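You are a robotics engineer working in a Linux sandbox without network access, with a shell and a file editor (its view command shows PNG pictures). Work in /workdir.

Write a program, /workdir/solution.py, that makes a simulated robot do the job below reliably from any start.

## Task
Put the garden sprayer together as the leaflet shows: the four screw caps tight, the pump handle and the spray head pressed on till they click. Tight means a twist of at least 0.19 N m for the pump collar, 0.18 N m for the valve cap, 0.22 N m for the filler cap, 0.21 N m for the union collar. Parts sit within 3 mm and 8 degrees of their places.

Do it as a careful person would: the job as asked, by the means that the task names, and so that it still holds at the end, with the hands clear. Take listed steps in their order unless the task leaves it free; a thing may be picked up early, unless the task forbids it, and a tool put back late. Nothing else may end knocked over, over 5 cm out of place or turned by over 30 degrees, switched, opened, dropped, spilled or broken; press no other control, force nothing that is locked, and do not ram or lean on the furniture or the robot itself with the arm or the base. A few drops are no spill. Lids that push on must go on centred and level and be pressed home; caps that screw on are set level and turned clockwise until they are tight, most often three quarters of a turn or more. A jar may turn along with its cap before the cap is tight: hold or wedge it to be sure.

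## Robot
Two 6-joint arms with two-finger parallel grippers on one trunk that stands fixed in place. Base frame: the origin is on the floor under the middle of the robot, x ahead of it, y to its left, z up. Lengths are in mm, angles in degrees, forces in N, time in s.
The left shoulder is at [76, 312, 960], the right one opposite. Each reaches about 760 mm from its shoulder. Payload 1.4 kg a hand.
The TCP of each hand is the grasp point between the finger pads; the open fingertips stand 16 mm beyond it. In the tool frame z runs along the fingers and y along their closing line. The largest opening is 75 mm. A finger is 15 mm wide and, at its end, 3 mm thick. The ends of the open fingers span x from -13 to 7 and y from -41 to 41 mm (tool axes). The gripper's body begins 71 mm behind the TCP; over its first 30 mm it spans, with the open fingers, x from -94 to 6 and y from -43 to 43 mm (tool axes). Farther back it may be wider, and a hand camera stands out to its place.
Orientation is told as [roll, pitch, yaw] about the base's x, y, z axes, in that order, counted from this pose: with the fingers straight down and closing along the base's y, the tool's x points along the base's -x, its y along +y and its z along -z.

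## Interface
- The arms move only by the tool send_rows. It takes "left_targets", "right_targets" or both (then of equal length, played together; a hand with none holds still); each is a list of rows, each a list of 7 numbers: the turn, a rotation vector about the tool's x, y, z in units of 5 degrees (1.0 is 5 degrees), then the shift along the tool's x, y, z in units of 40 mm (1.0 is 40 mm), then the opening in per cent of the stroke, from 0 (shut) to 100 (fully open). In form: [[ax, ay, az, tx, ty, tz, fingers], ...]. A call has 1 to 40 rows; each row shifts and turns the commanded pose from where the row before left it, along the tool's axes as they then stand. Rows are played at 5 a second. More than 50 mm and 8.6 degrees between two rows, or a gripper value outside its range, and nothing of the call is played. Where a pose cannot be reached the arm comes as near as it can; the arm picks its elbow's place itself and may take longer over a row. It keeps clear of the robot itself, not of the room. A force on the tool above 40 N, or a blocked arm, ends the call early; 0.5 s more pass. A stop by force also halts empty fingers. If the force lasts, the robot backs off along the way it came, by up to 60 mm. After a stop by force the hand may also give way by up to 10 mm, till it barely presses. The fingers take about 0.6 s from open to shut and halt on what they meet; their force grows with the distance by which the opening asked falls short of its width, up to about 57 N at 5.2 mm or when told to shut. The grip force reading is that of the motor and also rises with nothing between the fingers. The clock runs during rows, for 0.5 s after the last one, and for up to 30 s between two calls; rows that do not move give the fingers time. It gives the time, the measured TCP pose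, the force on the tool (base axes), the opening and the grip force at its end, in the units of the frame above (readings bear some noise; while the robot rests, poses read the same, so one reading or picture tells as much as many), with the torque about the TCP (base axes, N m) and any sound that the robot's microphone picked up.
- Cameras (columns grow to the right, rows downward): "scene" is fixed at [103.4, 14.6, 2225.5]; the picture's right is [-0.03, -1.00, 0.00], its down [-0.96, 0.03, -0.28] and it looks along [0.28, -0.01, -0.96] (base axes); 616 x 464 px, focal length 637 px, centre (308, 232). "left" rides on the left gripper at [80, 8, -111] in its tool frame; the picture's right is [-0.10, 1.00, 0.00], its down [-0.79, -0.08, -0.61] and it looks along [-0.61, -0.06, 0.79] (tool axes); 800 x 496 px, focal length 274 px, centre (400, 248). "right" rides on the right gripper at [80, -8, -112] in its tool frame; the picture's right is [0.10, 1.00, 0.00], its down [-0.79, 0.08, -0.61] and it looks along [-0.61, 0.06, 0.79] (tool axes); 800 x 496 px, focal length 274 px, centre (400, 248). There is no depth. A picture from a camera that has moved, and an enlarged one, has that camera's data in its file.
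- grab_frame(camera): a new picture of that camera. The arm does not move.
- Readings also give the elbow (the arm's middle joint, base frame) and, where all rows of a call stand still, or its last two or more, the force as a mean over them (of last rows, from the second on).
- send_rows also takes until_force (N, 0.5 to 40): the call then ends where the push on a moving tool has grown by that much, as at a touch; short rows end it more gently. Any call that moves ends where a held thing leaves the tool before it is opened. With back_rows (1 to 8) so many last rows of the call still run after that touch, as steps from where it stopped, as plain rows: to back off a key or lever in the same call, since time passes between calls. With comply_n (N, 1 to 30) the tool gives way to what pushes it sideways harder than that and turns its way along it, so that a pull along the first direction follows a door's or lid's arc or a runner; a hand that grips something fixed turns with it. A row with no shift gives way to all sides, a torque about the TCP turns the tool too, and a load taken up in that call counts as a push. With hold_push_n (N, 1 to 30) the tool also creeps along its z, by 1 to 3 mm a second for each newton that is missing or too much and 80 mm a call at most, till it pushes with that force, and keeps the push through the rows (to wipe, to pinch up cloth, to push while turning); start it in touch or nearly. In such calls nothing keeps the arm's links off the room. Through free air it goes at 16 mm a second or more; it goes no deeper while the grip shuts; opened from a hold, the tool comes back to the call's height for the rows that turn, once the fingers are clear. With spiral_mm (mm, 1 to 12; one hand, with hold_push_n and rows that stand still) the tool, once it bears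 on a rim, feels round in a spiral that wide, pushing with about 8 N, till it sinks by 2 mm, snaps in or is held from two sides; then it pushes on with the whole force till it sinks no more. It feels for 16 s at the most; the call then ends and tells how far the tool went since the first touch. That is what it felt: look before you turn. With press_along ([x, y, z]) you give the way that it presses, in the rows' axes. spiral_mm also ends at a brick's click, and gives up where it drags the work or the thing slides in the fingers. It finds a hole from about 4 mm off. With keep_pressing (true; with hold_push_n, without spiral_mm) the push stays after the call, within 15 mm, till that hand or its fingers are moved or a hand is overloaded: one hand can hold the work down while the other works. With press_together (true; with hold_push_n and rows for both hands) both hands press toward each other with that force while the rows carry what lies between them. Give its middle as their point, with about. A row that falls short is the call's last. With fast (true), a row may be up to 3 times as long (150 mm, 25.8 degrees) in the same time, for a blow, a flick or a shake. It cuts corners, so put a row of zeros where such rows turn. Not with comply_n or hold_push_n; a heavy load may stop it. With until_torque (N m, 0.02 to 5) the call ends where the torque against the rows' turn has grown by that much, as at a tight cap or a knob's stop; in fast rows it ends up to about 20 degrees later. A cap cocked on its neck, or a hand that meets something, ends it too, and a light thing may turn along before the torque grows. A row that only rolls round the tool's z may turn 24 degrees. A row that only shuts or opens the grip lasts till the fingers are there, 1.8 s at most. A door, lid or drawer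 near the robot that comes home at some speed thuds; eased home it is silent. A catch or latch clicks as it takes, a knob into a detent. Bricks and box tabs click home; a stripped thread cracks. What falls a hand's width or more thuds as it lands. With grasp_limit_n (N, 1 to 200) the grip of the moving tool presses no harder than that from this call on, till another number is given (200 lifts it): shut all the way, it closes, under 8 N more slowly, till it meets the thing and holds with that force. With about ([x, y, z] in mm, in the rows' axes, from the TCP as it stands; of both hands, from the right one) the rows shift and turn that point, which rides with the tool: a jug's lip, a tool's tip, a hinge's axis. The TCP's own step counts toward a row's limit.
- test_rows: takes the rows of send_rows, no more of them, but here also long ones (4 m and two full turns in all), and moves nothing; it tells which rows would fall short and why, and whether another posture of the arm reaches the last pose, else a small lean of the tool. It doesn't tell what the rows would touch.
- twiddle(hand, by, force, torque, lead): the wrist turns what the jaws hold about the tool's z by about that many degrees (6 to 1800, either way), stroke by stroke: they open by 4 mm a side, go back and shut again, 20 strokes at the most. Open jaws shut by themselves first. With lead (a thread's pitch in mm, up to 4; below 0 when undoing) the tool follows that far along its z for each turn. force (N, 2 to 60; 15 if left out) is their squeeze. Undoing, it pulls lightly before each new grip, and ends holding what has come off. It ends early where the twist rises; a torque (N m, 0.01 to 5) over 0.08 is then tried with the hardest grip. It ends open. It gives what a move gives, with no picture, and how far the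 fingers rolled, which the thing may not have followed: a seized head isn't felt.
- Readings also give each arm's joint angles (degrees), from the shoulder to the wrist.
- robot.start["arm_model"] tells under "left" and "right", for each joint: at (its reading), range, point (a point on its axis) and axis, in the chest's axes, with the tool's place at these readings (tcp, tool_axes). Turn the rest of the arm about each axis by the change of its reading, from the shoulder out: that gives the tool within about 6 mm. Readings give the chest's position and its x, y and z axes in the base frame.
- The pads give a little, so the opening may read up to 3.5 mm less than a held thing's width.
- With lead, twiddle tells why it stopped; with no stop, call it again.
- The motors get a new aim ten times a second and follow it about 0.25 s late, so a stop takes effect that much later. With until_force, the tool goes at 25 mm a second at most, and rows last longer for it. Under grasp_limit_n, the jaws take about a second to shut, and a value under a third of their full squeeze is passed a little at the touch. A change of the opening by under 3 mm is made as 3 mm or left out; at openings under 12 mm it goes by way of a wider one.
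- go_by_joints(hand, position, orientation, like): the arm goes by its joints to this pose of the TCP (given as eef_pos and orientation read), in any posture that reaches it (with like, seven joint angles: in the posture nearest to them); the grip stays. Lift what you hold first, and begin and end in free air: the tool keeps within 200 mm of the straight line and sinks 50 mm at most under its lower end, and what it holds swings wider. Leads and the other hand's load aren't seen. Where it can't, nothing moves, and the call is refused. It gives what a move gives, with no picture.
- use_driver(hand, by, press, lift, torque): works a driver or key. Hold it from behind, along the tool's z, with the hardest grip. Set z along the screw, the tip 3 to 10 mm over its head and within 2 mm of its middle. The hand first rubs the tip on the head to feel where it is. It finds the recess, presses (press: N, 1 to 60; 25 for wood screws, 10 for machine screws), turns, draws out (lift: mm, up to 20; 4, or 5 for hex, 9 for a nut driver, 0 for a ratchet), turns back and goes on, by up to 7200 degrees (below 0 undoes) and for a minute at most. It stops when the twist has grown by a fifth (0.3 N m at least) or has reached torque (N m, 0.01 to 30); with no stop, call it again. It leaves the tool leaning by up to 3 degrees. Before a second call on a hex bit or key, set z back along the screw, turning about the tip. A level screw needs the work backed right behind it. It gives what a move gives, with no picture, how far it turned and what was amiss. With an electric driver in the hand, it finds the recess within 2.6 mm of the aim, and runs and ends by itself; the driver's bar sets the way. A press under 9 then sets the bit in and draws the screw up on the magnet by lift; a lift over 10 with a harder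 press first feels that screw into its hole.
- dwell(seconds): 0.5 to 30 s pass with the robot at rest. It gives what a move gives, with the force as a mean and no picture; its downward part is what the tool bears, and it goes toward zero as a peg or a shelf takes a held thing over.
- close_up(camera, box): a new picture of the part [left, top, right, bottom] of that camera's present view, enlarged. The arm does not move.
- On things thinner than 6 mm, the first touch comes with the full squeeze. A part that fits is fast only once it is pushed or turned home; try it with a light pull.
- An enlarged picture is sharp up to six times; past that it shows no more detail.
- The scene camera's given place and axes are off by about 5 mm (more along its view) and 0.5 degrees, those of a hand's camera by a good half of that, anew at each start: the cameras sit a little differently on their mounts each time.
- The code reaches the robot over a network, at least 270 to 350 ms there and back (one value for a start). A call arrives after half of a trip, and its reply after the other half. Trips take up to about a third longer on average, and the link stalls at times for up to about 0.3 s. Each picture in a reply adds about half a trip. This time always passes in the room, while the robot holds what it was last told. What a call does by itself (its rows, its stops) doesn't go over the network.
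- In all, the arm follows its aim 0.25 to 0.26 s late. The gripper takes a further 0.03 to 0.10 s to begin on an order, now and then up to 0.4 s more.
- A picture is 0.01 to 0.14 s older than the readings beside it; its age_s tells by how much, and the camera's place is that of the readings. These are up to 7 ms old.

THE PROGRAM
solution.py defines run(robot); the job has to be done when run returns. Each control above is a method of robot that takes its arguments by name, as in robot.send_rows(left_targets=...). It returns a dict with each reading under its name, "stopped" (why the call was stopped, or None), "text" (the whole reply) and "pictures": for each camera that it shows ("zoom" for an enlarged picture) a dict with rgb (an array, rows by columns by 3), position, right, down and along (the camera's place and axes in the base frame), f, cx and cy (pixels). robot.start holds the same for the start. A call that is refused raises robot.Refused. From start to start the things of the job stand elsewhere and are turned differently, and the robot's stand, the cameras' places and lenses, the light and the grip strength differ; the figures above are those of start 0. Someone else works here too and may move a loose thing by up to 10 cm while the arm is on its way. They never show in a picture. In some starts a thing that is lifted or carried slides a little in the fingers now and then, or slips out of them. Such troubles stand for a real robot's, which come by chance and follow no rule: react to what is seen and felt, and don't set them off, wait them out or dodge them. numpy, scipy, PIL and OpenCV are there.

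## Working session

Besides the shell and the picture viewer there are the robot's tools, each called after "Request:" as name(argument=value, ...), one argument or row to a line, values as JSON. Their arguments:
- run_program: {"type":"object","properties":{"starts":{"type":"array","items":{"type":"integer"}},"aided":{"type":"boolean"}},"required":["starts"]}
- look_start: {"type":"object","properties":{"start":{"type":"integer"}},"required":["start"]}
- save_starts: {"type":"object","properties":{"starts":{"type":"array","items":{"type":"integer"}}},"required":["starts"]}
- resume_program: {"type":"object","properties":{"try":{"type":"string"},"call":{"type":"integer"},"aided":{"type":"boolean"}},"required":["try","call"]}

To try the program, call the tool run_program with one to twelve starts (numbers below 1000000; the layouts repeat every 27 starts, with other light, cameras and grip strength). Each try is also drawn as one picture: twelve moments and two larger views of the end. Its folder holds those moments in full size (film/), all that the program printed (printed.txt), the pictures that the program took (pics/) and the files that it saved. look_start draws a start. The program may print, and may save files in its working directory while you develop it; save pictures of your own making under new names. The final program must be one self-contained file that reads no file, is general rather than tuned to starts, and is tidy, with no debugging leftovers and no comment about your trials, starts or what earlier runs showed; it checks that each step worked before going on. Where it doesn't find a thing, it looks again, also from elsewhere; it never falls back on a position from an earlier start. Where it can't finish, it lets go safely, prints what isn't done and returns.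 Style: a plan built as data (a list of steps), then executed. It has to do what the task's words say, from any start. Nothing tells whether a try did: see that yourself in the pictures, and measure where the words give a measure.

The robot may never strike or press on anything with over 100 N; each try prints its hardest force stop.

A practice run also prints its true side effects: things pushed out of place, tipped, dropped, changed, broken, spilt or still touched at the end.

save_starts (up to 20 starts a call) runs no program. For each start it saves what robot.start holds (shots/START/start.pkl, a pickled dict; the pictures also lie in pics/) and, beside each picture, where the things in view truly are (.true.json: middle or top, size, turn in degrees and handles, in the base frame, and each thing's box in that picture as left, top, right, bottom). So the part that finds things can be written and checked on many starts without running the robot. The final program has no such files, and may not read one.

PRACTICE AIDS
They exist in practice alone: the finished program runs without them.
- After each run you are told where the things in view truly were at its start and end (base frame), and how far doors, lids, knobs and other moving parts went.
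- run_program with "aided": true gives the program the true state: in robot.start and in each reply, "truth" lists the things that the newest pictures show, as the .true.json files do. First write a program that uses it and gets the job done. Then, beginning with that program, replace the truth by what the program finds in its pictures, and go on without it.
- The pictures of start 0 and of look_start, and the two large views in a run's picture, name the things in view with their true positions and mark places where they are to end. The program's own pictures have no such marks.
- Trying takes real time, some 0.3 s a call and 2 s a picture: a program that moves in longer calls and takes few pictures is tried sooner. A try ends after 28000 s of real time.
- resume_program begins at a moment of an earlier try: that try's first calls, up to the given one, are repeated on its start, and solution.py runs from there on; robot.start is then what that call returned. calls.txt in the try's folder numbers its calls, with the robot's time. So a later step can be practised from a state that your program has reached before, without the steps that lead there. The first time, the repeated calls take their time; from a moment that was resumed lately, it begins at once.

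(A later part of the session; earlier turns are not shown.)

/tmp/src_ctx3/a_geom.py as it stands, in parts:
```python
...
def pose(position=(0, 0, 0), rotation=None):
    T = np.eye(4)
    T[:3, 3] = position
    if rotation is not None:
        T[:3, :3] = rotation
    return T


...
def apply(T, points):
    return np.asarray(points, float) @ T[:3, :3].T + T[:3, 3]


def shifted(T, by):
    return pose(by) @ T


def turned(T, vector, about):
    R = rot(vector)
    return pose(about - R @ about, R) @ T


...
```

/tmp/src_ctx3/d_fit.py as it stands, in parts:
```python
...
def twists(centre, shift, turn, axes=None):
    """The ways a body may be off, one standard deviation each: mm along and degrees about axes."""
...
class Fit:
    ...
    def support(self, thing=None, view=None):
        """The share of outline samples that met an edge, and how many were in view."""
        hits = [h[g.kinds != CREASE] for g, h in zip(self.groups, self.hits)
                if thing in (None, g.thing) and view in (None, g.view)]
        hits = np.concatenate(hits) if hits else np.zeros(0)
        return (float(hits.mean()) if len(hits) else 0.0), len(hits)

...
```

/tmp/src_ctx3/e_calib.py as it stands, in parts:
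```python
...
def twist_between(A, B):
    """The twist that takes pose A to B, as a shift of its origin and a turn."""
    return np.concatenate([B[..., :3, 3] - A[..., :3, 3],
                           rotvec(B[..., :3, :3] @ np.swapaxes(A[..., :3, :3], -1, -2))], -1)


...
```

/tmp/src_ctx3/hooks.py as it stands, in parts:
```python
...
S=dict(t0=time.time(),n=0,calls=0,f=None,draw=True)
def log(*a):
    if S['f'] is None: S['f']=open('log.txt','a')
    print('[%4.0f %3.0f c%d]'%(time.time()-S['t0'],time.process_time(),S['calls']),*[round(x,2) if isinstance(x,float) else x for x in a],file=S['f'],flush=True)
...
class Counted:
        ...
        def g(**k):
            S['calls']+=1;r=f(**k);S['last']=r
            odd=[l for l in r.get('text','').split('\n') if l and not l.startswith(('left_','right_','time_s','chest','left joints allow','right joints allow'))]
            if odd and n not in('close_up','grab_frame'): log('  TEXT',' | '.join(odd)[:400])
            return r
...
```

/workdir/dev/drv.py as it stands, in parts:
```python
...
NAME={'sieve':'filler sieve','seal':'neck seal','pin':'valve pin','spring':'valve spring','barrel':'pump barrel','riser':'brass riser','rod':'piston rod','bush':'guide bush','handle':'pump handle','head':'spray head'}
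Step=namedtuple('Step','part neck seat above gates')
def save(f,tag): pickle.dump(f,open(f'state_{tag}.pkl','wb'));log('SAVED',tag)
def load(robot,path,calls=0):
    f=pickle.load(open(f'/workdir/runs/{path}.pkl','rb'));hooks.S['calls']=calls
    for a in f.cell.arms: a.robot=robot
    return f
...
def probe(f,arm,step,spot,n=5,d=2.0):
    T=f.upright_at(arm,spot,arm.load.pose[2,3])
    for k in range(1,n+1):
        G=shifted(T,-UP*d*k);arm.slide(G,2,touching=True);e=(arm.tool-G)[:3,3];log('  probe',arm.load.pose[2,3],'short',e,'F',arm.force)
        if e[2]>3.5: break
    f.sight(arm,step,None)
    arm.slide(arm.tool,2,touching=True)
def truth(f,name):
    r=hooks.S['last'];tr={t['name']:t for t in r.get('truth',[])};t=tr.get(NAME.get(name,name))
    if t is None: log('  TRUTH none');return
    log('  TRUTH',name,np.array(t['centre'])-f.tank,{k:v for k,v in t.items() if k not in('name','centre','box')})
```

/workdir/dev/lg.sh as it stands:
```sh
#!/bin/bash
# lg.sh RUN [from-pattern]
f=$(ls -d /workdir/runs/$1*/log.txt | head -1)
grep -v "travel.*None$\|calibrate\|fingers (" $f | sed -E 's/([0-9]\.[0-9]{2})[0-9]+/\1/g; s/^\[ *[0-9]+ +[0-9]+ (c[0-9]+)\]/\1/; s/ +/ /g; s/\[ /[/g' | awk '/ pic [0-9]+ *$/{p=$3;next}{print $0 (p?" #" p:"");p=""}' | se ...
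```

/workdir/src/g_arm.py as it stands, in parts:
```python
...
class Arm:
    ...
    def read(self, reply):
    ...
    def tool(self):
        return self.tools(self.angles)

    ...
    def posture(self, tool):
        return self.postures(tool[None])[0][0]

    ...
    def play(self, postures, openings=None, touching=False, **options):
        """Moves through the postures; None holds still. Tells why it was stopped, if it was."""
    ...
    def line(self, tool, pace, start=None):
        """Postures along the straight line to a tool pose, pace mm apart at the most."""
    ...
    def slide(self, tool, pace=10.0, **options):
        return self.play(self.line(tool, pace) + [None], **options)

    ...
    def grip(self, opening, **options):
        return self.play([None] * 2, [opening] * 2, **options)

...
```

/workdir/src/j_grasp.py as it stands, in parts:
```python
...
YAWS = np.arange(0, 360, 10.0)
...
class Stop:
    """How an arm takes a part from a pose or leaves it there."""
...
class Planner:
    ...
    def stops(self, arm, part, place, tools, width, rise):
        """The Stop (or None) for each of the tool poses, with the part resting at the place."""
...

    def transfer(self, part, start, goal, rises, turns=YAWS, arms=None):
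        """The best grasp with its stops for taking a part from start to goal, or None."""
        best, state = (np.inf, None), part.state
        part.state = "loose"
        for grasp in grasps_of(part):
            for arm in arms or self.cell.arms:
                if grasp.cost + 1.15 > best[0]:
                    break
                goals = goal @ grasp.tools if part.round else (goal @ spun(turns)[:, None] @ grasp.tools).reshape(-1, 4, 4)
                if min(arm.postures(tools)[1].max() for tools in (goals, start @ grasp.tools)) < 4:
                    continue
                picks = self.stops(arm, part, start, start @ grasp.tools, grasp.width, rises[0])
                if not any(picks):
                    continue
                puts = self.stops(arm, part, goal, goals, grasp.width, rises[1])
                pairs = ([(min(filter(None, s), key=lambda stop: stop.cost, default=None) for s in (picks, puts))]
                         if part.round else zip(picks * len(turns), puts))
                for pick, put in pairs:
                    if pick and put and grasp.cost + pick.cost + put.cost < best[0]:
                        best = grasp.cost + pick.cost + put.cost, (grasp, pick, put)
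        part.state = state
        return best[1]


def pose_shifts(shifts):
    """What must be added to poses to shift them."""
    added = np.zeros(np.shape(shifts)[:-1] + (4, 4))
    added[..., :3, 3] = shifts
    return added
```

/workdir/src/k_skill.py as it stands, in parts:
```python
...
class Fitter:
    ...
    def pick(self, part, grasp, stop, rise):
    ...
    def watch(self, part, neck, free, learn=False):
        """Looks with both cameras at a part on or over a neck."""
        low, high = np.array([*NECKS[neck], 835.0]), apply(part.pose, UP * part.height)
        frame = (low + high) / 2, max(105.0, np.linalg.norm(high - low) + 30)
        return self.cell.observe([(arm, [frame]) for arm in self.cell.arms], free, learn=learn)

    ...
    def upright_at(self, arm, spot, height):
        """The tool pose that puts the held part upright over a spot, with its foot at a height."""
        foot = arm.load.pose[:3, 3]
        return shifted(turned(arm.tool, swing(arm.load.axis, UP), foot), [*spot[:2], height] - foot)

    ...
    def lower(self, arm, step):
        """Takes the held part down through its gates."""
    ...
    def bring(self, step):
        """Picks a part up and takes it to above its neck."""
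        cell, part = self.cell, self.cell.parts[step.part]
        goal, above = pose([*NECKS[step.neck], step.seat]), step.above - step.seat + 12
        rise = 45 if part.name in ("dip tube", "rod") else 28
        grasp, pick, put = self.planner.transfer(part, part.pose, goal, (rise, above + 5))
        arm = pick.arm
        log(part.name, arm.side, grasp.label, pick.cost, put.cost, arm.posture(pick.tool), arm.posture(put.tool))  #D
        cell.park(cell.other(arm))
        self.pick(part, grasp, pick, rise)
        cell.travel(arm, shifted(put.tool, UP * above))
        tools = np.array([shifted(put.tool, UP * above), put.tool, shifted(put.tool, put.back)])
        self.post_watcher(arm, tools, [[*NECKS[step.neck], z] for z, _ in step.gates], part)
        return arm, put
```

```bash
cd /workdir; dev/lg.sh 015 . 150| grep -v "approach\|look\|at grasp"
```

```text
c47 seal right (42, 15.5, 8, 5.5) 0.52 0.77 [54.08 48.52 75.79 15.64 -3.82 4.05] [25.38 27.57 89.02 23.5 2.05 -2.38]
c55 gripped 19.9 of 21.3
c60 sight (0.77, 221) None off [-1.96 -0.93 867.03] lean [0.23 -1.57] F [0.3 1.4 -1. ] hand [12.65 0.42 18.54] #3
c65 sight (0.81, 215) None off [0.14 -0.17 856.57] lean [0.17 0.15] F [0.5 0.5 1.5] hand [12.72 0.45 18.47] #4
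c65 gate 855 0
c68 sight (0.80, 157) None off [-0.42 0.05 852.04] lean [-0.53 0.01] F [-1.4 -0.3 1.5] hand [12.96 0.52 18.54] #5
c73 LEFT (0.94, 171) [0.49 -0.08 851.93] [-0.01 -0. 1. ] #6
c73 TRUTH seal [0. 0. 858.] {'size': [41.0, 41.0, 12.0], 'yaw': -74.0, 'tilt': 0, 'foot_top_z': [852.0, 864.0]}
c73 SAVED seal
c73 pin right (42, 31.0, 8, 25.0) 0.52 0.67 [42.45 32.68 101.48 6.03 3.96 -4.67] [31.35 42.2 64.11 33.7 -2. 1.95]
c81 gripped 5.0 of 6
c86 sight (0.51, 125) None off [-3.99 -2.36 866.36] lean [-1.13 0.56] F [-3.3 -2.3 -0.4] hand [23.93 0.22 27.86] #9
c91 sight (0.44, 120) None off [0.15 -0.13 857.42] lean [-0.05 0.62] F [0. 1.2 0.4] hand [23.43 0.21 28.9 ] #10
c91 gate 855 0
c94 sight (0.64, 102) None off [0.35 0.11 854.27] lean [0.11 0.23] F [-6.1 -3.8 3.5] hand [22.94 0.25 29.64] #11
c97 sight (0.83, 108) None off [0.87 0.51 854.43] lean [1.01 -1.17] F [0.1 1.4 0.5] hand [22.57 0.26 30.55] #12
c100 sight (0.79, 111) None off [0.31 -0.32 858.93] lean [0.1 -0.46] F [-1. -0.4 1.2] hand [22.44 0.21 30.4 ] #13
c100 gate 855 1
c103 sight (0.93, 94) None off [1.16 0.38 853.71] lean [-0.04 0.22] F [-0.4 0.2 3.1] hand [22.46 0.22 30.4 ] #14
c109 sight (0.81, 111) None off [0.42 -0.14 857.27] lean [0.25 0.1 ] F [-0.7 0.5 0.1] hand [22.29 0.16 30.34] #15
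c109 gate 855 2
c112 sight (0.95, 81) None off [0.28 -0.11 850.87] lean [0.12 -0.11] F [-0.1 -0.4 0.7] hand [22.5 0.2 30.41] #16
c117 LEFT (0.95, 104) [0.15 -0.09 840.18] [-0. -0. 1.] #17
c117 TRUTH pin [43. 76. 864.] {'size': [15.0, 15.0, 48.0], 'yaw': 18.0, 'tilt': 0, 'foot_top_z': [840.0, 888.0]}
c117 SAVED pin
c117 dip tube right (42, 99.0, 8, 9.5) 0.52 0.56 [4.23 30.38 86.29 23.37 -3.94 4.1 ] [17.42 22.06 97.05 20.83 0.62 -0.95]
c124 gripped 21.0 of 22
c129 sight (0.73, 219) None off [-2.28 1.44 867.43] lean [-0.69 -0.41] F [2.7 0.9 0.5] hand [66.73 0.97 81.61] #20
c134 sight (0.71, 228) None off [0.67 -0.34 857.44] lean [0.02 0.08] F [0.1 0.1 0.4] hand [66.7 0.93 81.63] #21
c134 gate 855 0
c137 sight (0.76, 216) None off [-0.21 0.82 850.82] lean [0.02 0.13] F [0.7 -0.1 0.9] hand [66.83 0.9 81.76] #22
c142 LEFT (0.85, 129) [-0.14 -0.44 769.31] [-0. 0. 1.] #23
c142 TRUTH dip tube [0. -76. 818.] {'size': [22.0, 22.0, 99.0], 'yaw': -70.0, 'tilt': 0, 'foot_top_z': [769.0, 868.0]}
c142 SAVED dip
c142 spring left (50, 21.7, 8, 7.0) 0.57 0.65 [-5.42 31.49 114.59 -14.28 -9.76 7.04] [-33.27 38.74 75.7 16.41 3.87 -4.55]
c152 gripped 11.2 of 12.4
c157 sight (0.48, 77) (0.95, 97) off [0.18 -0.52 899.61] lean [-0.53 0.34] F [-2.3 2. 0.2] hand [17.09 0.65 22.4 ] #26
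c162 sight (0.57, 77) (0.98, 100) off [-0.55 -0.42 891.27] lean [0.82 0.78] F [-0.9 -0.3 1.9] hand [17.04 0.58 22.29] #27
c162 gate 888.2 0
c165 sight (0.5, 76) (0.94, 72) off [-0.43 0.34 882.14] lean [-0.18 -0.7 ] F [-2.8 1.6 -0.4] hand [17.19 0.43 22.26] #28
c169 sight (0.59, 72) (0.82, 35) off [1.13 0.93 858.51] lean [-0.92 0.02] F [-0.4 0.1 1.3] hand [16.94 0.94 21.54] #29
c172 sight (0.60, 68) (0.85, 27) off [0.4 2.62 857.22] lean [-0.16 -0.71] F [-0.2 0.3 0.7] hand [17.14 1.03 21.47] #30
c178 sight (0.59, 71) (0.75, 33) off [1.13 1.34 858.38] lean [0.91 -0.71] F [0.2 0.5 1.6] hand [16.55 0.03 21.26] #31
c178 gate 855 0
c181 sight (0.70, 47) (1.0, 26) off [1.62 1.12 853.2 ] lean [-0.2 -0.24] F [-2.8 2.1 5. ] hand [17.99 -0.41 22.15] #32
c185 sight (0.52, 78) (0.81, 27) off [1.15 1.67 855.79] lean [0.96 0.88] F [-0.3 1.9 1.6] hand [19.59 -0.48 23.61] #33
c191 sight (0.6, 85) (0.46, 26) off [1.08 1.79 855.29] lean [0.36 0.72] F [0.6 0.5 2.1] hand [21.44 -0.58 25. ] #34
c197 sight (0.53, 86) (0.45, 31) off [1.58 1.69 857.39] lean [-0.71 0.32] F [1. 1. 2.1] hand [21.75 -0.29 24.53] #35
c197 gate 855 1
c200 sight (0.63, 58) (0.81, 27) off [2.07 1.81 852.86] lean [0.01 1.15] F [0.8 1.9 3.1] hand [21.49 -0.42 24.77] #36
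c206 sight (0.48, 82) (0.44, 29) off [0.9 2.15 857.01] lean [-0.71 0.24] F [2. 1.4 1.3] hand [21.62 -0.23 24.68] #37
c212 sight (0.47, 86) (0.43, 30) off [0.8 1.84 857.42] lean [-0.38 -0.01] F [1.3 1.8 1.7] hand [21.57 -0.33 24.52] #38
c218 sight (0.56, 82) (0.43, 30) off [1.28 1.5 858.53] lean [-0.53 0.31] F [1.5 3. 2.2] hand [21.6 -0.33 24.53] #39
c218 gate 855 2
c221 sight (0.60, 56) (0.81, 27) off [1.57 2.14 852.86] lean [-0.23 0.14] F [-0.6 3.9 2. ] hand [21.65 -0.41 24.46] #40
c227 sight (0.56, 85) (0.44, 29) off [1.14 1.72 858.14] lean [-0.22 0.45] F [2.3 3.3 1.8] hand [21.59 -0.47 24.59] #41
c233 sight (0.46, 83) (0.48, 29) off [0.76 1.35 857.91] lean [0.53 -0.12] F [1.1 2.4 1.9] hand [21.57 -0.98 24.56] #42
c238 sight (0.49, 87) (0.46, 28) off [0.65 2.77 856.33] lean [-1.93 -1.41] F [1.1 2.6 1.2] hand [22.46 -0.16 24.76] #43
c238 gate 855 3
c241 sight (0.63, 58) (0.71, 28) off [0.61 3.58 852.52] lean [-1.67 -1.52] F [4.2 2.3 0.9] hand [22.82 -0.08 24.32] #44
c246 LEFT (0.51, 78) [-1.73 -5.24 849.4 ] [-0.01 -0.02 1. ] #45
c246 TRUTH spring [42. 77. 856.] {'size': [13.0, 13.0, 20.0], 'yaw': 140.0, 'tilt': 0, 'foot_top_z': [846.0, 866.0]}
c246 SAVED spring
c246 barrel left (50, 90.8, 8, 9.0) 0.54 0.7 [-12.8 -4.2 139.27 -4.25 3.43 -4.32] [-41.88 40.53 71.48 18.62 2.78 -3.66]
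c257 gripped 44.8 of 45.8
c262 sight (0.82, 300) (0.84, 85) off [2.5 3.46 868.94] lean [-0.41 -0.83] F [-3.6 2.9 -1.3] hand [69.48 -0.66 66. ] #48
c268 sight (0.85, 300) (0.87, 81) off [-0.37 -0.11 866.89] lean [-0.04 0.1 ] F [-0.6 -0.7 0.7] hand [69.55 -0.65 65.97] #49
c268 gate 864 0
c271 sight (0.85, 271) (0.83, 62) off [-0.52 0.53 859.29] lean [-0.03 -0.1 ] F [-4. 2.6 -0.8] hand [69.63 -0.61 65.78] #50
c274 sight (0.85, 268) None off [0.31 -0.19 855.26] lean [0.01 0. ] F [-0.2 -0.4 1. ] hand [69.74 -0.58 65.7 ] #51
c274 gate 852 0
c277 sight (0.84, 266) None off [-0.47 0.62 847.93] lean [-0.02 -0. ] F [0.2 -0.1 1. ] hand [69.71 -0.58 65.78] #52
c279 probe 780.58 short [-0.49 -0.69 1.33] F [-0.4 -0.1 0.1]
c280 probe 779.89 short [-0.7 -0.78 2.64] F [-3.8 3.7 4. ]
c281 probe 778.92 short [-0.22 -0.81 3.65] F [-4.7 4.4 8. ]
c283 sight (0.84, 166) None off [0.99 -0.87 780.22] lean [0.24 0.43] F [-4.7 4.4 8. ] hand [69.98 -0.48 65.54] #53
c288 LEFT (0.93, 233) [0.6 -0.41 780.38] [-0. 0. 1.] #54
c288 TRUTH barrel [0. -2. 826.] {'size': [46.0, 46.0, 93.0], 'yaw': -162.0, 'tilt': 0, 'foot_top_z': [780.0, 873.0]}
c288 SAVED barrel
c288 riser right (50, 54.0, 8, 16.0) 0.56 0.51 [-6.76 48.55 72.05 11.89 -3.92 3. ] [16.92 13.94 102.57 15.96 1.05 -0.91]
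c296 gripped 9.8 of 11.0
c301 sight (0.89, 156) (0.79, 93) off [-0.61 1.34 880.99] lean [-0.17 -0.5 ] F [1.9 0.9 -0.2] hand [41.65 0.38 42.57] #57
c306 sight (0.92, 164) (0.75, 85) off [0.47 -0.17 871.08] lean [0.03 0.16] F [0.5 0. 1.1] hand [41.61 0.37 42.56] #58
c306 gate 868.4 0
c309 sight (0.96, 148) (0.79, 88) off [0.25 -0.17 864.64] lean [0.11 -0.1 ] F [-0.1 0.2 1.4] hand [41.8 0.39 42.18] #59
c314 LEFT (0.96, 178) [-0.54 -0.59 858.47] [0. -0. 1.] #60
c314 TRUTH riser [-1. -77. 889.] {'size': [21.0, 21.0, 62.0], 'yaw': -139.0, 'tilt': 0, 'foot_top_z': [858.0, 920.0]}
c314 SAVED riser
c314 rod left (50, 115.0, 8, 33.0) 0.52 0.62 [-21.39 30.25 87.48 13.19 2.95 -3.5 ] [-41.61 38.69 68.14 24.07 3.11 -3.64]
c322 gripped 9.0 of 9.8
c327 sight (0.89, 180) (0.83, 53) off [-1.75 0.96 883.49] lean [-0.18 -0.64] F [0.3 -0.3 0.1] hand [87.3 -0.63 79.79] #63
c330 sight (0.91, 179) (0.81, 59) off [0.32 0.66 875.62] lean [-0.17 0.14] F [3.6 -3. 0.3] hand [87.3 -0.63 79.73] #64
c330 gate 872.6 0
c333 sight (0.84, 171) (0.81, 65) off [0.92 -0.12 871.7 ] lean [-0.03 0.29] F [1.2 -1.3 0.5] hand [87.09 -0.62 80.03] #65
c339 sight (0.84, 186) (0.82, 63) off [-0.84 -0.65 873.8 ] lean [0.03 -0.21] F [3.5 -3.3 1.1] hand [87.18 -0.6 79.67] #66
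c344 sight (0.87, 171) (0.87, 57) off [-0.48 -0.25 875.83] lean [0.11 0.04] F [0.8 -1.7 0.4] hand [87.27 -0.58 79.68] #67
c344 gate 872.6 1
c347 sight (0.91, 160) (0.86, 79) off [-0.12 -0.04 868.13] lean [0.13 0.09] F [0.2 0.6 0.4] hand [87.1 -0.57 79.8 ] #68
c352 LEFT (0.96, 129) [-1.14 0.2 784.34] [-0. 0. 1.] #69
c352 TRUTH rod [-2. 0. 854.] {'size': [25.0, 25.0, 140.0], 'yaw': -110.0, 'tilt': 0, 'foot_top_z': [784.0, 924.0]}
c352 SAVED rod
c352 bush right (42, 22.0, 8, 4.5) 0.52 0.7 [63.06 44.39 82.83 12.98 -3.39 3.29] [25.3 25.51 87.8 26.95 1.71 -2.56]
c361 gripped 35.6 of 37.8
c366 sight (0.71, 156) (0.98, 106) off [-1.66 0.19 934.51] lean [0.45 -0.11] F [0.3 -0.1 1.4] hand [15.94 0.13 24.58] #72
c369 sight (0.78, 160) (0.95, 100) off [0.56 -0.25 927.79] lean [-0.03 0.29] F [1. -0.2 0.7] hand [15.84 0.12 24.69] #73
c369 gate 923.8 0
c372 sight (0.78, 167) (0.98, 89) off [0.36 -0.5 919.74] lean [0.18 -0.11] F [0.3 -0.5 2. ] hand [15.84 0.1 24.64] #74
c376 sight (0.65, 189) (0.84, 173) off [-0.36 1.26 875.04] lean [-0.04 0.2 ] F [-1.1 0.4 1.3] hand [15.93 0.06 24.56] #75
c379 sight (0.69, 185) (0.81, 175) off [0.79 -1.21 875.02] lean [0.25 0.31] F [-0.5 -0.3 1.8] hand [15.79 0.06 24.72] #76
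c382 sight (0.69, 183) (0.80, 177) off [0.43 0.45 874.56] lean [-0.23 -0.08] F [0.2 0. 1. ] hand [15.84 0.04 24.67] #77
c382 gate 872.6 0
c385 sight (0.92, 135) (0.83, 157) off [0.41 -0.08 867.95] lean [-0.23 0.26] F [0.7 -0.7 1.3] hand [15.87 0.1 24.76] #78
c387 probe 864.29 short [1.32 0.14 0.76] F [-1.4 -1.2 3.1]
c388 probe 864.2 short [1.85 0.98 2.64] F [-2.5 -1.4 6.1]
c389 probe 863.88 short [2.44 1.27 4.3 ] F [-3.9 -2.3 7. ]
c391 sight (0.96, 100) None off [0.74 0.74 865.14] lean [-0.17 0.42] F [-3.9 -2.3 7. ] hand [15.92 0.11 24.68] #79
c396 LEFT (0.99, 158) [0.93 0.71 865.2 ] [-0.01 -0. 1. ] #80
c396 TRUTH bush [2. 0. 873.] {'size': [38.0, 38.0, 17.0], 'yaw': 165.0, 'tilt': 0, 'foot_top_z': [865.0, 882.0]}
c396 SAVED bush
```

```bash
cd /workdir; python - <<'E'
def sub(f,a,b,n=1):
    s=open(f).read(); assert a in s,(f,a); open(f,'w').write(s.replace(a,b,n))
j='src/j_grasp.py'
sub(j,"def transfer(self, part, start, goal, rises, turns=YAWS, arms=None):","def transfer(self, part, start, goal, rises, turns=YAWS, arms=None, screwing=False):")
sub(j,'''                pairs = ([(min''','''                puts = strokes(puts) if screwing else puts
                pairs = ([(min''')
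sub(j,'''def pose_shifts(''','''def strokes(stops):
    """Stops from which the hand can go on clockwise through the stops of the next yaws."""
    found = []
    for first, stop in enumerate(stops):
        run = []
        while len(run) < 13 and stops[(first - len(run)) % len(stops)]:
            run.append(stops[(first - len(run)) % len(stops)])
            if len(run) > 3:
                cost = np.mean([s.cost for s in run]) / 2 + max(s.cost for s in run) / 2 + 4 / (len(run) - 1)
                found.append(Stop(stop.arm, stop.tool, min(s.opening for s in run), stop.back, cost))
                found[-1].sweep, found[-1].last = YAWS[len(run) - 1], run[-1]
    return found


def pose_shifts(''')
k='src/k_skill.py'
sub(k,"self.planner.transfer(part, part.pose, goal, (rise, above + 5))","self.planner.transfer(part, part.pose, goal, (rise, above + 5),\n                                                 screwing=part.name.endswith((\"cap\", \"collar\")))")
sub(k,"arm.posture(pick.tool), arm.posture(put.tool))  #D","arm.posture(pick.tool), arm.posture(put.tool), getattr(put, 'sweep', 0))  #D")
sub('dev/drv.py',"if k not in('name','centre','box')})","if k not in('name','centre','box','size')})")
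E
cat > dev/t20.py <<'E'
from drv import *
import time
hooks.S['f']=sys.stdout
f=load(None,'015_start1/state_bush');c=f.cell
c.parts['spring'].pose=pose([42,76,846.2])
for n,neck,seat in(('filler cap','filler',843),('valve cap','valve',843),('union collar','union',845),('pump collar','pump',844)):
    p=c.parts[n];t=time.time();g,pick,put=f.planner.transfer(p,p.pose,pose([*NECKS[neck],seat]),(28,40),screwing=True)
    print(n,pick.arm.side,g.label,pick.cost,put.cost,put.sweep,put.arm.posture(put.tool),put.arm.posture(put.last.tool),time.time()-t)
    p.pose=pose([*NECKS[neck],seat]);p.state='fitted'
E
cd dev; python t20.py
```

```text
filler cap left (50, 15.7, 8, 16.0) 0.5108544695796028 1.1147067276328329 90.0 [-46.68  38.22  74.65  34.93  41.46 -47.09] [-27.68  36.56  78.26  29.53 -35.77  36.95] 6.7373809814453125
valve cap left (50, 18.0, 8, 16.0) 0.5107925238554951 1.3350733362336002 70.0 [-39.3   45.02  64.05  29.17  30.72 -30.43] [-25.32  46.65  60.81  32.75 -31.    29.66] 6.819302082061768
union collar right (28, 15.4, 8, 24.0) 0.5852718426936823 1.1098457987472066 100.0 [ 13.32  38.41  66.04  61.38  22.23 -52.61] [ 21.82  37.43  67.74  58.95 -22.68  48.98] 7.203208923339844
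pump collar left (50, 17.8, 8, 33.0) 0.5101975953021721 1.3971647664014943 80.0 [-48.8   51.25  51.55  40.02  36.88 -38.98] [-33.66  50.08  54.15  36.77 -32.06  31.18] 6.551321268081665
```

```bash
cd /workdir; cat >> dev/drv.py <<'E'
def tq(arm,spot):
    r=arm.tool[:3,3]-spot;return arm.moment[2]+np.cross(r,arm.force)[2]/1000
def tr1(f,name):
    t={t['name']:t for t in hooks.S['last'].get('truth',[])}.get(NAME.get(name,name))
    return t and (np.array(t['centre'])-f.tank,t['yaw'],t['tilt'],t['foot_top_z'][0])
E
cat > solution.py <<'E'
import sys; sys.path.insert(0,'/workdir/dev')
from drv import *
def run(robot):
    robot=hooks.Counted(robot)
    f=load(robot,'015_start1/state_bush',396);c=f.cell
    c.parts['spring'].pose=pose([42,76,846.2])
    step=Step('filler cap','filler',847,861.8,[(861.8,'sieve')]);part=c.parts[step.part]
    arm,put=f.bring(step);spot=f.lower(arm,step)
    step=step._replace(seat=850,gates=[(853,None)]);spot=f.lower(arm,step)
    probe(f,arm,step,spot,7,1.5);truth(f,step.part);f.keep=arm,put;save(f,'set')
    spot=np.array([*NECKS[step.neck],0.]);T=shifted(f.upright_at(arm,spot,part.pose[2,3]),-2*UP);n=int(put.sweep/10)
    for s in range(7):
        for k in range(1,n+1):
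            G=shifted(turned(T,-np.radians(10*k)*UP,spot),-UP*k*3.3/36);st=arm.play(arm.line(G,10),touching=True)
            log(s,k,'tq',tq(arm,spot),'F',arm.force,'lag',arm.aim-arm.motors-arm.lag,'e',twist_between(G,arm.tool)[[0,1,2,5]]*[1,1,1,57.3],tr1(f,step.part),st or '')
        arm.load=None;arm.grip(put.opening)
        T=shifted(T,-UP*n*3.3/36)
        arm.play([arm.posture(turned(T,-np.radians(a)*UP,spot)) for a in np.arange(10*n,-1,-5)]+[None])
        fit=f.watch(part,step.neck,[(part,twists(part.centre,[1,1,2],[2,2,0]))]);log('cap',fit.support(part),part.pose[:3,3]-spot,part.axis);truth(f,step.part)
        T=shifted(T,[0,0,part.pose[2,3]-1-apply(T@arm.in_hand,[0,0,0])[2]]);arm.slide(T,4)
        save(f,'s%d'%s);arm.grip(0,grasp_limit_n=20)
E
```

```text
(no output)
```

Request:
resume_program(
  try="015_start1",
  call=396,
  aided=true,
)

```text
start 1: the program ran to its end; ended at 1009 s after 146 calls; force stops 0; side effects: gs lid is still touched; picture: runs/016_start1/film.png
truly, at the start (base frame, mm): neck seal middle [385.0, 146.0, 768.0], turned -55.0 degrees; pump barrel middle [391.0, 236.0, 808.0], turned -132.0 degrees; piston rod middle [560.0, 112.0, 832.0], turned -90.0 degrees; guide bush middle [302.0, 177.0, 770.0], turned -165.0 degrees; valve pin middle [396.0, 27.0, 786.0], turned 38.0 degrees; valve spring middle [505.0, 235.0, 772.0], turned 137.0 degrees; filler sieve middle [505.0, -301.0, 783.0], turned -11.0 degrees; dip tube middle [560.0, -273.0, 811.0], turned -90.0 degrees; brass riser middle [642.0, -378.0, 793.0], turned -169.0 degrees; pump collar middle [475.0, 182.0, 783.0], turned -90.0 degrees; pump handle middle [628.0, 178.0, 777.0], turned -149.0 degrees; valve cap middle [301.0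, 27.0, 775.0], turned -166.0 degrees; filler cap middle [291.0, -227.0, 774.0], turned 26.0 degrees; union collar middle [287.0, -156.0, 778.0], turned -159.0 degrees; spray head middle [404.0, -268.0, 773.0], turned 92.0 degrees; green tube middle [382.0, -684.0, 754.0]
truly, at the end (base frame, mm): neck seal middle [500.0, -82.0, 858.0], turned -74.0 degrees; pump barrel middle [500.0, -82.0, 826.0], turned -164.0 degrees; piston rod middle [500.0, -82.0, 854.0], turned -111.0 degrees; guide bush middle [499.0, -81.0, 873.0], turned 166.0 degrees; valve pin middle [541.0, -6.0, 864.0], turned 19.0 degrees; valve spring middle [540.0, -6.0, 856.0], turned 116.0 degrees; dip tube middle [499.0, -158.0, 818.0], turned -72.0 degrees; brass riser middle [498.0, -158.0, 889.0], turned -141.0 degrees; pump collar middle [475.0, 182.0, 783.0], turned -90.0 degrees; pump handle middle [628.0, 178.0, 777.0], turned -149.0 degrees; valve cap middle [301.0, 27.0, 775.0], turned -166.0 degrees; filler cap middle [469.0, -7.0, 858.0], turned -158.0 degrees; union collar middle [287.0, -156.0, 778.0], turned -159.0 degrees; spray head middle [404.0, -268.0, 773.0], turned 92.0 degrees; sprayer tank middle [499.0, -83.0, 809.0], turned -90.0 degrees; garden sprayer board middle [545.0, -83.0, 773.0], turned -90.0 degrees
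```

```bash
cd /workdir; dev/lg.sh 016 . 190| grep -v "approach\|look\|at grasp" | sed 's/array(//; s/, / /g'
```

```text
c396 filler cap left (50 15.7 8 16.0) 0.51 1.12 [-65.13 50.23 77.66 2.83 -1.98 0.55] [-46.68 37.87 74.28 35.66 41.46 -47.09] 90.0
c403 gripped 43.1 of 43.9
c408 sight (0.84 185) (0.97 175) off [-4.09 1.53 874. ] lean [0.15 -0.43] F [-0.5 -0.3 0.4] hand [11.24 -0.26 16.94] #3
c411 sight (0.70 181) (0.97 78) off [-0.92 -0.3 864.48] lean [-0.11 -0.2 ] F [0.1 -0.1 1. ] hand [11.98 -0.01 16.11] #4
c415 sight (0.72 185) (0.97 80) off [0.91 0.3 864.9 ] lean [0.34 0.09] F [0. -0.2 1.4] hand [11.88 0.31 16.25] #5
c418 sight (0.71 182) (0.94 76) off [0.06 0.68 864.05] lean [-0.55 -0.25] F [0.4 -0.7 -0.2] hand [11.64 0.34 16.47] #6
c418 gate 861.8 0
c421 sight (0.81 178) (0.93 64) off [-0.33 -0.36 858.84] lean [0.09 -0.28] F [0.3 0. 0.9] hand [11.92 0.43 16.06] #7
c423 sight (0.77 183) None off [-0.5 -1.19 858.59] lean [0.31 -0.29] F [0.3 0. 0.9] hand [12.08 0.48 15.89] #8
c427 sight (0.80 181) None off [0.01 0.23 855.59] lean [-0.01 0.17] F [-0.2 -0.3 1.3] hand [12.05 0.44 15.9 ] #9
c427 gate 853 0
c430 sight (0.79 181) None off [-0.78 0.36 851.42] lean [0.15 -0.42] F [-2.3 2.1 7. ] hand [12.29 0.56 15.59] #10
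c431 probe 851.16 short [0.08 1.32 1.22] F [-2. 1.5 6.1]
c432 probe 850.89 short [0.23 1.14 2.45] F [-6.2 2.2 8.1]
c433 probe 850.42 short [0.32 1.35 3.46] F [-6.3 3.2 8.4]
c434 probe 850.0 short [0.46 1.79 4.53] F [-7.8 1.2 12.1]
c436 sight (0.79 177) None off [-0.52 0.99 851.34] lean [-0.34 -0.51] F [-7.8 1.2 12.1] hand [12.43 1.16 15.45] #11
c437 TRUTH filler cap [-29. 76. 863.] {'yaw': 106.0 'tilt': 0 'foot_top_z': [851.0 875.0]}
c437 SAVED set
c438 0 1 tq 0.08 F [-2.6 -2.3 2.6] lag [0.23 -0.01 0.2 -1.11 -1.32 0.75] e [-0.37 0.79 2.59 0.5 ] ([-29. 77. 863.]) 97.0 0 851.0) 
c439 0 2 tq 0.08 F [-1.2 -2.1 3.2] lag [0.25 0.08 -0.12 -0.55 -1.38 0.72] e [-0.22 0.73 2.29 0.56] ([-29. 77. 863.]) 87.0 0 851.0) 
c440 0 3 tq 0.06 F [-0.8 -1.5 1.8] lag [0.13 0.17 -0.3 -0.16 -0.74 0.32] e [-0.06 0.05 2.44 -0.02] ([-29. 77. 863.]) 77.0 0 851.0) 
c441 0 4 tq 0.1 F [1. -1.7 2.4] lag [0.19 0.13 -0.39 0.07 -1.11 0.59] e [0.26 0.18 2.18 0.37] ([-29. 77. 863.]) 67.0 0 851.0) 
c442 0 5 tq 0.06 F [-3.9 1.5 3.5] lag [0.14 0.62 -0.98 2.23 -0.92 0.44] e [0.62 -0.06 1.32 0.19] ([-29. 77. 863.]) 57.0 0 851.0) 
c443 0 6 tq 0.1 F [-2.8 -0.6 -0.2] lag [0.08 0.67 -1.22 2.65 -0.68 0.39] e [0.63 -0.19 2.01 0.02] ([-29. 77. 862.]) 47.0 0 850.0) 
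c444 0 7 tq 0.09 F [-1.3 -0.4 -1.2] lag [0.03 0.63 -1.12 2.57 -0.51 0.53] e [0.88 -0.47 1.91 0.02] ([-29. 77. 862.]) 37.0 0 850.0) 
c445 0 8 tq 0.1 F [-2.7 -1.5 -1.2] lag [-0.02 0.66 -1.15 2.7 -0.38 0.84] e [1.12 -0.62 1.89 0.17] ([-29. 77. 863.]) 27.0 0 850.0) 
c446 0 9 tq 0.09 F [-2.4 -0.5 -1.6] lag [-0.09 0.84 -1.68 3.48 -0.07 1.09] e [0.98 -0.81 1.59 0.2 ] ([-29. 77. 862.]) 17.0 0 850.0) 
c450 cap (0.88 159) [1.23 -0.1 850.97] [-0.02 -0. 1. ] #12
c450 TRUTH filler cap [-29. 77. 862.] {'yaw': 15.0 'tilt': 0 'foot_top_z': [850.0 874.0]}
c451 SAVED s0
c453 1 1 tq 0.09 F [2.1 -2.1 -0.4] lag [0. -0.1 -0.42 -0.4 -1.1 1.14] e [-0.23 2.43 -0.62 0.82] ([-30. 77. 862.]) 6.0 0 850.0) 
c454 1 2 tq 0.11 F [2.7 -1.6 0.1] lag [0.17 -0.17 -0.23 -0.52 -1.44 1.52] e [-0.48 1.45 -0.38 1.17] ([-30. 77. 862.]) -4.0 0 850.0) 
c455 1 3 tq 0.12 F [2. -1.9 1. ] lag [0.2 -0.16 -0.22 -0.52 -1.55 1.67] e [-0.51 1.37 -0.48 1.35] ([-30. 77. 862.]) -13.0 0 850.0) 
c456 1 4 tq 0.06 F [3.3 -2.9 -0.3] lag [0. -0.16 -0.31 -0.27 -1.22 1.46] e [0.3 1.91 -0.71 1.19] ([-30. 77. 862.]) -23.0 0 850.0) 
c457 1 5 tq 0.06 F [-0.5 1. -0.6] lag [0.11 0.25 -0.53 1.26 -1.41 1.61] e [0.34 1.14 -0.8 1.32] ([-30. 77. 862.]) -33.0 0 850.0) 
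c458 1 6 tq 0.07 F [0.5 -1.7 -0.4] lag [0.06 0.34 -0.77 1.64 -1.47 1.76] e [0.5 1.62 -0.96 1.5 ] ([-31. 77. 862.]) -43.0 0 850.0) 
c459 1 7 tq 0.04 F [-0.8 -0.3 -0.2] lag [0.08 0.5 -1.16 2.21 -1.44 1.76] e [0.34 1.45 -0.93 1.43] ([-31. 77. 862.]) -53.0 0 850.0) 
c460 1 8 tq 0.08 F [-1.3 -0.1 -0.2] lag [0.03 0.53 -1.16 2.23 -1.36 1.93] e [0.49 1.5 -1.17 1.49] ([-31. 77. 862.]) -63.0 0 850.0) 
c461 1 9 tq 0.09 F [-2.3 -1.4 -0.6] lag [-0.05 0.59 -1.31 2.49 -1.1 1.98] e [0.68 1.48 -1.41 1.37] ([-31. 77. 862.]) -73.0 0 849.0) 
c465 cap (0.93 167) [0.87 -0.22 850.05] [-0.01 -0. 1. ] #13
c465 TRUTH filler cap [-31. 77. 861.] {'yaw': -73.0 'tilt': 0 'foot_top_z': [849.0 873.0]}
c466 SAVED s1
c468 2 1 tq 0.04 F [3. -2.3 0.6] lag [0.08 -0.39 0.18 -0.82 -1.34 1.27] e [0.66 1.34 -0.13 0.99] ([-31. 76. 861.]) -82.0 0 849.0) 
c469 2 2 tq 0.09 F [3.6 -2.9 -0.6] lag [0.13 -0.29 -0.14 -0.2 -1.21 1. ] e [0.5 0.68 -0.23 0.73] ([-31. 76. 861.]) -92.0 0 849.0) 
c470 2 3 tq 0.09 F [4.5 -3.6 -0.1] lag [0.19 -0.39 0.05 -0.29 -1.42 1.26] e [0.87 0.21 -0.24 1.02] ([-31. 76. 861.]) -102.0 0 849.0) 
c471 2 4 tq 0.07 F [4.7 -3.9 -0.7] lag [0.06 -0.29 -0.29 0.21 -1.24 1.1 ] e [1.26 0.95 -0.36 0.93] ([-31. 77. 861.]) -112.0 0 849.0) 
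c472 2 5 tq 0.06 F [6. -5.7 -1.2] lag [0.04 -0.25 -0.76 2.01 -1.22 1.16] e [1.43 0.91 -0.25 0.96] ([-31. 77. 861.]) -122.0 0 849.0) 
c473 2 6 tq 0.09 F [0.3 -3.3 -0.6] lag [0.15 0.33 -0.78 1.94 -1.44 1.21] e [1.07 0.75 -0.3 1.05] ([-31. 77. 861.]) -132.0 1 849.0) 
c474 2 7 tq 0.11 F [-0.9 -1.9 0.4] lag [0.17 0.32 -0.71 1.87 -1.43 1.28] e [1.13 0.37 -0.52 1.04] ([-31. 77. 861.]) -142.0 1 849.0) 
c475 2 8 tq 0.1 F [-0.3 -2.9 0.2] lag [0.18 0.53 -1.19 2.62 -1.56 1.69] e [1.25 0.34 -0.62 1.32] ([-32. 77. 861.]) -151.0 1 849.0) 
c476 2 9 tq 0.08 F [-0.9 -2.6 0.1] lag [-0. 0.53 -1.39 3.04 -0.91 1.74] e [1.32 0.24 -1.14 1.04] ([-31. 77. 861.]) -162.0 0 849.0) 
c480 cap (0.94 170) [0.41 -0.23 849.23] [-0.01 -0. 1. ] #14
c480 TRUTH filler cap [-31. 77. 861.] {'yaw': -163.0 'tilt': 0 'foot_top_z': [849.0 873.0]}
c481 SAVED s2
c483 3 1 tq 0.03 F [2.9 -2.3 -2.1] lag [0.02 -0.4 0.32 -0.97 -1.19 1.36] e [0.94 1.16 0.13 1. ] ([-31. 76. 861.]) -172.0 0 849.0) 
c484 3 2 tq 0.11 F [4.5 -3.6 -3.4] lag [0.11 -0.32 0.23 -0.76 -1.2 1.3 ] e [0.69 0.39 0.4 0.92] ([-31. 76. 861.]) 178.0 0 849.0) 
c485 3 3 tq 0.12 F [4.9 -4.1 -4.2] lag [-0.07 -0.21 -0.23 0.02 -0.83 0.91] e [1.23 1.03 0.16 0.61] ([-31. 76. 861.]) 167.0 0 849.0) 
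c486 3 4 tq 0.03 F [5.3 -4.6 -5.5] lag [-0. -0.27 -0.28 0.28 -1. 1.13] e [1.43 0.57 0.1 0.82] ([-31. 77. 861.]) 158.0 0 848.0) 
c487 3 5 tq 0.11 F [4.5 -3.5 0. ] lag [0.06 -0.24 -0.63 1.79 -1.16 1.42] e [1.1 0.42 -0.01 1.05] ([-31. 77. 861.]) 148.0 0 848.0) 
c488 3 6 tq 0.11 F [2. -2.6 0.2] lag [0.07 0.29 -0.83 2.14 -1.12 1.32] e [1.02 0.38 -0.24 0.95] ([-32. 77. 861.]) 138.0 1 848.0) 
c489 3 7 tq 0.08 F [0.6 -2.5 0.5] lag [0.1 0.35 -0.94 2.31 -1.08 1.34] e [0.86 0.09 -0.44 0.88] ([-32. 77. 861.]) 128.0 1 848.0) 
c490 3 8 tq 0.07 F [-0.8 -3.9 0.1] lag [0.06 0.45 -1.12 2.6 -0.92 1.57] e [0.8 -0.14 -0.36 0.92] ([-32. 77. 861.]) 118.0 1 848.0) 
c491 3 9 tq 0.11 F [-1.3 -4.2 0.3] lag [0.11 0.52 -1.2 2.76 -0.94 1.99] e [0.7 -0.57 -0.72 1.11] ([-31. 77. 860.]) 108.0 1 848.0) 
c495 cap (0.96 169) [0.62 -0.3 848.61] [-0.01 -0. 1. ] #15
c495 TRUTH filler cap [-31. 77. 860.] {'yaw': 108.0 'tilt': 0 'foot_top_z': [848.0 872.0]}
c496 SAVED s3
c498 4 1 tq 0.09 F [2.3 -2.3 -1.2] lag [0.07 -0.37 0.23 -1.21 -1.4 1.2 ] e [0.04 2.36 -0.48 0.99] ([-31. 77. 860.]) 98.0 0 848.0) 
c499 4 2 tq 0.09 F [3.4 -3.4 -0.2] lag [0.13 -0.26 -0.07 -0.57 -1.3 0.9 ] e [0.09 1.5 -0.38 0.73] ([-31. 77. 860.]) 88.0 0 848.0) 
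c500 4 3 tq 0.1 F [4. -1.9 -0.6] lag [0.13 -0.29 -0.15 -0.29 -1.5 1.06] e [0.64 1.63 -0.57 1.02] ([-31. 77. 860.]) 79.0 0 848.0) 
c501 4 4 tq 0.08 F [2.6 -2.9 0.2] lag [0.03 -0.34 0.13 -0.6 -1.32 1.19] e [1.26 1.45 -0.44 1.07] ([-31. 77. 860.]) 69.0 0 848.0) 
c502 4 5 tq 0.1 F [6.2 -4.8 -0.6] lag [0.06 -0.25 -0.64 1.61 -1.27 1.22] e [0.91 1.21 -0.81 1.03] ([-31. 77. 860.]) 59.0 0 848.0) 
c503 4 6 tq 0.07 F [0. -1. 0.1] lag [0.11 0.3 -0.87 1.98 -1.37 1.19] e [0.73 1.07 -0.94 1.02] ([-31. 77. 860.]) 49.0 0 848.0) 
c504 4 7 tq 0.12 F [0.1 -2.4 0.2] lag [0.08 0.4 -1.08 2.34 -1.32 1.37] e [0.87 1. -0.93 1.1 ] ([-31. 77. 860.]) 39.0 0 847.0) 
c505 4 8 tq 0.08 F [-0.3 -1.8 0.5] lag [0.02 0.32 -0.94 2.25 -1.11 1.53] e [1.12 0.76 -1.38 1.08] ([-31. 77. 860.]) 29.0 0 847.0) 
c506 4 9 tq 0.09 F [-0.1 -2.7 0. ] lag [-0.01 0.54 -1.4 2.85 -0.92 1.62] e [0.89 0.64 -1.5 0.99] ([-31. 77. 859.]) 20.0 0 847.0) 
c510 cap (0.94 159) [0.75 -0.32 847.79] [-0.01 -0. 1. ] #16
c510 TRUTH filler cap [-31. 77. 859.] {'yaw': 19.0 'tilt': 0 'foot_top_z': [847.0 871.0]}
c511 SAVED s4
c513 5 1 tq 0.08 F [2.1 -1.8 0.6] lag [0.12 -0.42 0.26 -0.87 -1.35 1.15] e [0.61 1.03 0.01 0.88] ([-31. 77. 859.]) 10.0 0 847.0) 
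c514 5 2 tq 0.1 F [3.3 -2. -0.9] lag [0.02 -0.37 0.23 -0.69 -1.17 1.03] e [1.26 1.06 0.19 0.82] ([-31. 77. 859.]) 0.0 0 847.0) 
c515 5 3 tq 0.06 F [4.9 -4.4 0.5] lag [0.1 -0.21 -0.32 0.21 -1.26 1.05] e [1. 0.69 0.34 0.85] ([-31. 77. 859.]) -10.0 0 847.0) 
c516 5 4 tq 0.1 F [5.6 -4.8 0. ] lag [-0.04 -0.28 -0.4 0.53 -0.98 1.04] e [1.69 0.84 -0.1 0.78] ([-31. 77. 859.]) -20.0 0 847.0) 
c517 5 5 tq 0.08 F [3.4 -2.4 -0.7] lag [0.08 -0.34 -0.39 1.55 -1.26 1.42] e [1.52 0.32 -0.14 1.12] ([-31. 77. 859.]) -29.0 0 847.0) 
c518 5 6 tq 0.08 F [1.7 -2.9 0.1] lag [0.14 0.28 -0.85 2.3 -1.33 1.42] e [1.29 0.14 -0.15 1.11] ([-31. 77. 859.]) -39.0 1 847.0) 
c519 5 7 tq 0.08 F [0.1 -3.3 0.3] lag [0.05 0.34 -0.94 2.37 -1.03 1.29] e [1.23 0.26 -0.25 0.87] ([-32. 77. 859.]) -50.0 1 847.0) 
c520 5 8 tq 0.08 F [-0.4 -3.9 0.1] lag [0.11 0.49 -1.31 2.93 -1.14 1.59] e [1.06 -0.08 -0.56 1.04] ([-32. 77. 859.]) -59.0 1 847.0) 
c521 5 9 tq 0.11 F [-1.4 -3.1 0.4] lag [0.1 0.56 -1.26 2.87 -1.01 1.75] e [1.17 -0.41 -0.52 1.01] ([-31. 77. 859.]) -69.0 1 847.0) 
c525 cap (0.98 161) [0.19 -0.33 847.23] [-0.01 -0. 1. ] #17
c525 TRUTH filler cap [-31. 77. 859.] {'yaw': -69.0 'tilt': 0 'foot_top_z': [847.0 871.0]}
c526 SAVED s5
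c528 6 1 tq 0.07 F [2.7 -3.1 -1.9] lag [-0.04 -0.29 0.21 -0.77 -1.04 0.96] e [1.26 1.42 0.62 0.72] ([-31. 77. 858.]) -79.0 0 846.0) 
c529 6 2 tq 0.09 F [3.4 -2. -1.9] lag [0.06 -0.31 -0.06 -0.14 -1.14 0.84] e [1.19 0.67 0.21 0.64] ([-31. 77. 858.]) -89.0 0 846.0) 
c530 6 3 tq 0.07 F [3.3 -3.2 -5. ] lag [0.04 -0.34 0.13 -0.33 -1.06 1.02] e [1.56 0.28 0.51 0.75] ([-31. 77. 858.]) -99.0 0 846.0) 
c531 6 4 tq 0.1 F [5.1 -3.6 -4.7] lag [0.06 -0.31 -0.25 0.43 -1.26 1.14] e [1.95 0.43 0.38 0.96] ([-31. 77. 858.]) -108.0 0 846.0) 
c532 6 5 tq 0.1 F [5.3 -3.6 -0.2] lag [0.09 -0.37 -0.28 1.53 -1.39 1.41] e [1.98 0.28 0.12 1.19] ([-31. 77. 858.]) -118.0 0 846.0) 
c533 6 6 tq 0.06 F [1.4 -1.8 -0.4] lag [0.04 0.07 -0.19 1.45 -0.99 1.09] e [1.97 -0.18 0. 0.73] ([-31. 77. 858.]) -128.0 0 846.0) 
c534 6 7 tq 0.11 F [0.4 -1.9 -0.7] lag [0.16 0.2 -0.61 2.13 -1.31 1.49] e [1.8 -0.46 -0.19 1.09] ([-31. 77. 858.]) -138.0 0 846.0) 
c535 6 8 tq 0.06 F [-0.6 -2.2 0. ] lag [0.08 0.25 -0.8 2.48 -1.08 1.81] e [1.83 -0.49 -0.51 1.16] ([-31. 77. 858.]) -148.0 0 846.0) 
c536 6 9 tq 0.06 F [-1.9 -1.4 -0.3] lag [0.09 0.34 -0.9 2.55 -0.86 1.7 ] e [1.43 -0.83 -0.75 0.9 ] ([-31. 77. 858.]) -158.0 0 846.0) 
c540 cap (0.94 169) [0.97 -0.33 846.43] [-0.02 -0. 1. ] #18
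c540 TRUTH filler cap [-31. 77. 858.] {'yaw': -158.0 'tilt': 0 'foot_top_z': [846.0 870.0]}
c541 SAVED s6
```

```bash
cd /workdir; cat > solution.py <<'E'
import sys; sys.path.insert(0,'/workdir/dev')
from drv import *
def run(robot):
    robot=hooks.Counted(robot)
    f=load(robot,'016_start1/state_s6',541);c=f.cell;arm,put=f.keep;part=c.parts['filler cap']
    step=Step('filler cap','filler',847,861.8,[(861.8,'sieve')])
    spot=np.array([*NECKS[step.neck],0.]);n=int(put.sweep/10);T=arm.tool;fine=0
    for s in range(12):
        arm.grip(0,grasp_limit_n=20 if fine<2 else 200)
        at=lambda a:shifted(turned(T,-np.radians(a)*UP,spot),-UP*a*3/360)
        if not fine:
            st=arm.play([arm.posture(at(a)) for a in np.arange(5,10*n+1,5)],touching=True,until_torque=0.1)
            log(s,'tq',tq(arm,spot),'F',arm.force,'turned',np.degrees(twist_between(T,arm.tool)[5]),tr1(f,step.part),st or '')
            fine=1 if st else 0
        else:
            for a in range(5,91,5):
                st=arm.play(arm.line(at(a),10),touching=True)
                log(s,a,'tq',tq(arm,spot),'F',arm.force,'turned',np.degrees(twist_between(T,arm.tool)[5]),tr1(f,step.part),st or '',hooks.S['last']['left_finger_force'])
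            fine+=1
        arm.grip(put.opening)
        a0=-np.degrees(twist_between(T,arm.tool)[5])
        arm.play([arm.posture(turned(T,-np.radians(a)*UP,spot)) for a in np.linspace(a0,0,2+int(a0/6))]+[None])
        fit=f.watch(part,step.neck,[(part,twists(part.centre,[1,1,2],[2,2,0]))]);log('cap',fit.support(part),part.pose[:3,3]-spot,part.axis)
        T=shifted(T,[0,0,part.pose[2,3]-apply(T@arm.in_hand,[0,0,0])[2]]);arm.slide(T,4)
        save(f,'s%d'%s)
        if fine>2: break
E
```

```text
(no output)
```

Request:
resume_program(
  try="016_start1",
  call=541,
  aided=true,
)

```text
start 1: the program ran to its end; ended at 1173 s after 90 calls; force stops 0; side effects: gs tank is still touched; gs lid is still touched; picture: runs/017_start1/film.png
truly, at the start (base frame, mm): neck seal middle [385.0, 146.0, 768.0], turned -55.0 degrees; pump barrel middle [391.0, 236.0, 808.0], turned -132.0 degrees; piston rod middle [560.0, 112.0, 832.0], turned -90.0 degrees; guide bush middle [302.0, 177.0, 770.0], turned -165.0 degrees; valve pin middle [396.0, 27.0, 786.0], turned 38.0 degrees; valve spring middle [505.0, 235.0, 772.0], turned 137.0 degrees; filler sieve middle [505.0, -301.0, 783.0], turned -11.0 degrees; dip tube middle [560.0, -273.0, 811.0], turned -90.0 degrees; brass riser middle [642.0, -378.0, 793.0], turned -169.0 degrees; pump collar middle [475.0, 182.0, 783.0], turned -90.0 degrees; pump handle middle [628.0, 178.0, 777.0], turned -149.0 degrees; valve cap middle [301.0, 27.0, 775.0], turned -166.0 degrees; filler cap middle [291.0, -227.0, 774.0], turned 26.0 degrees; union collar middle [287.0, -156.0, 778.0], turned -159.0 degrees; spray head middle [404.0, -268.0, 773.0], turned 92.0 degrees; green tube middle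 [382.0, -684.0, 754.0]
truly, at the end (base frame, mm): neck seal middle [497.0, -75.0, 858.0], turned -75.0 degrees; pump barrel middle [497.0, -75.0, 826.0], turned -165.0 degrees; piston rod middle [497.0, -75.0, 854.0], turned -113.0 degrees; guide bush middle [497.0, -75.0, 873.0], turned 165.0 degrees; valve pin middle [539.0, 0.0, 864.0], turned 17.0 degrees; valve spring middle [538.0, 0.0, 856.0], turned 115.0 degrees; filler sieve middle [467.0, 1.0, 840.0], turned 21.0 degrees; dip tube middle [495.0, -152.0, 818.0], turned -74.0 degrees; brass riser middle [495.0, -151.0, 889.0], turned -141.0 degrees; pump collar middle [476.0, 189.0, 783.0], turned -91.0 degrees; pump handle middle [629.0, 183.0, 777.0], turned -150.0 degrees; valve cap middle [300.0, 36.0, 775.0], turned -167.0 degrees; filler cap middle [468.0, 1.0, 854.0], turned 80.0 degrees; union collar middle [283.0, -147.0, 778.0], turned -161.0 degrees; spray head middle [399.0, -260.0, 773.0], turned 91.0 degrees; sprayer tank middle [496.0, -76.0, 809.0], turned -91.0 degrees
```

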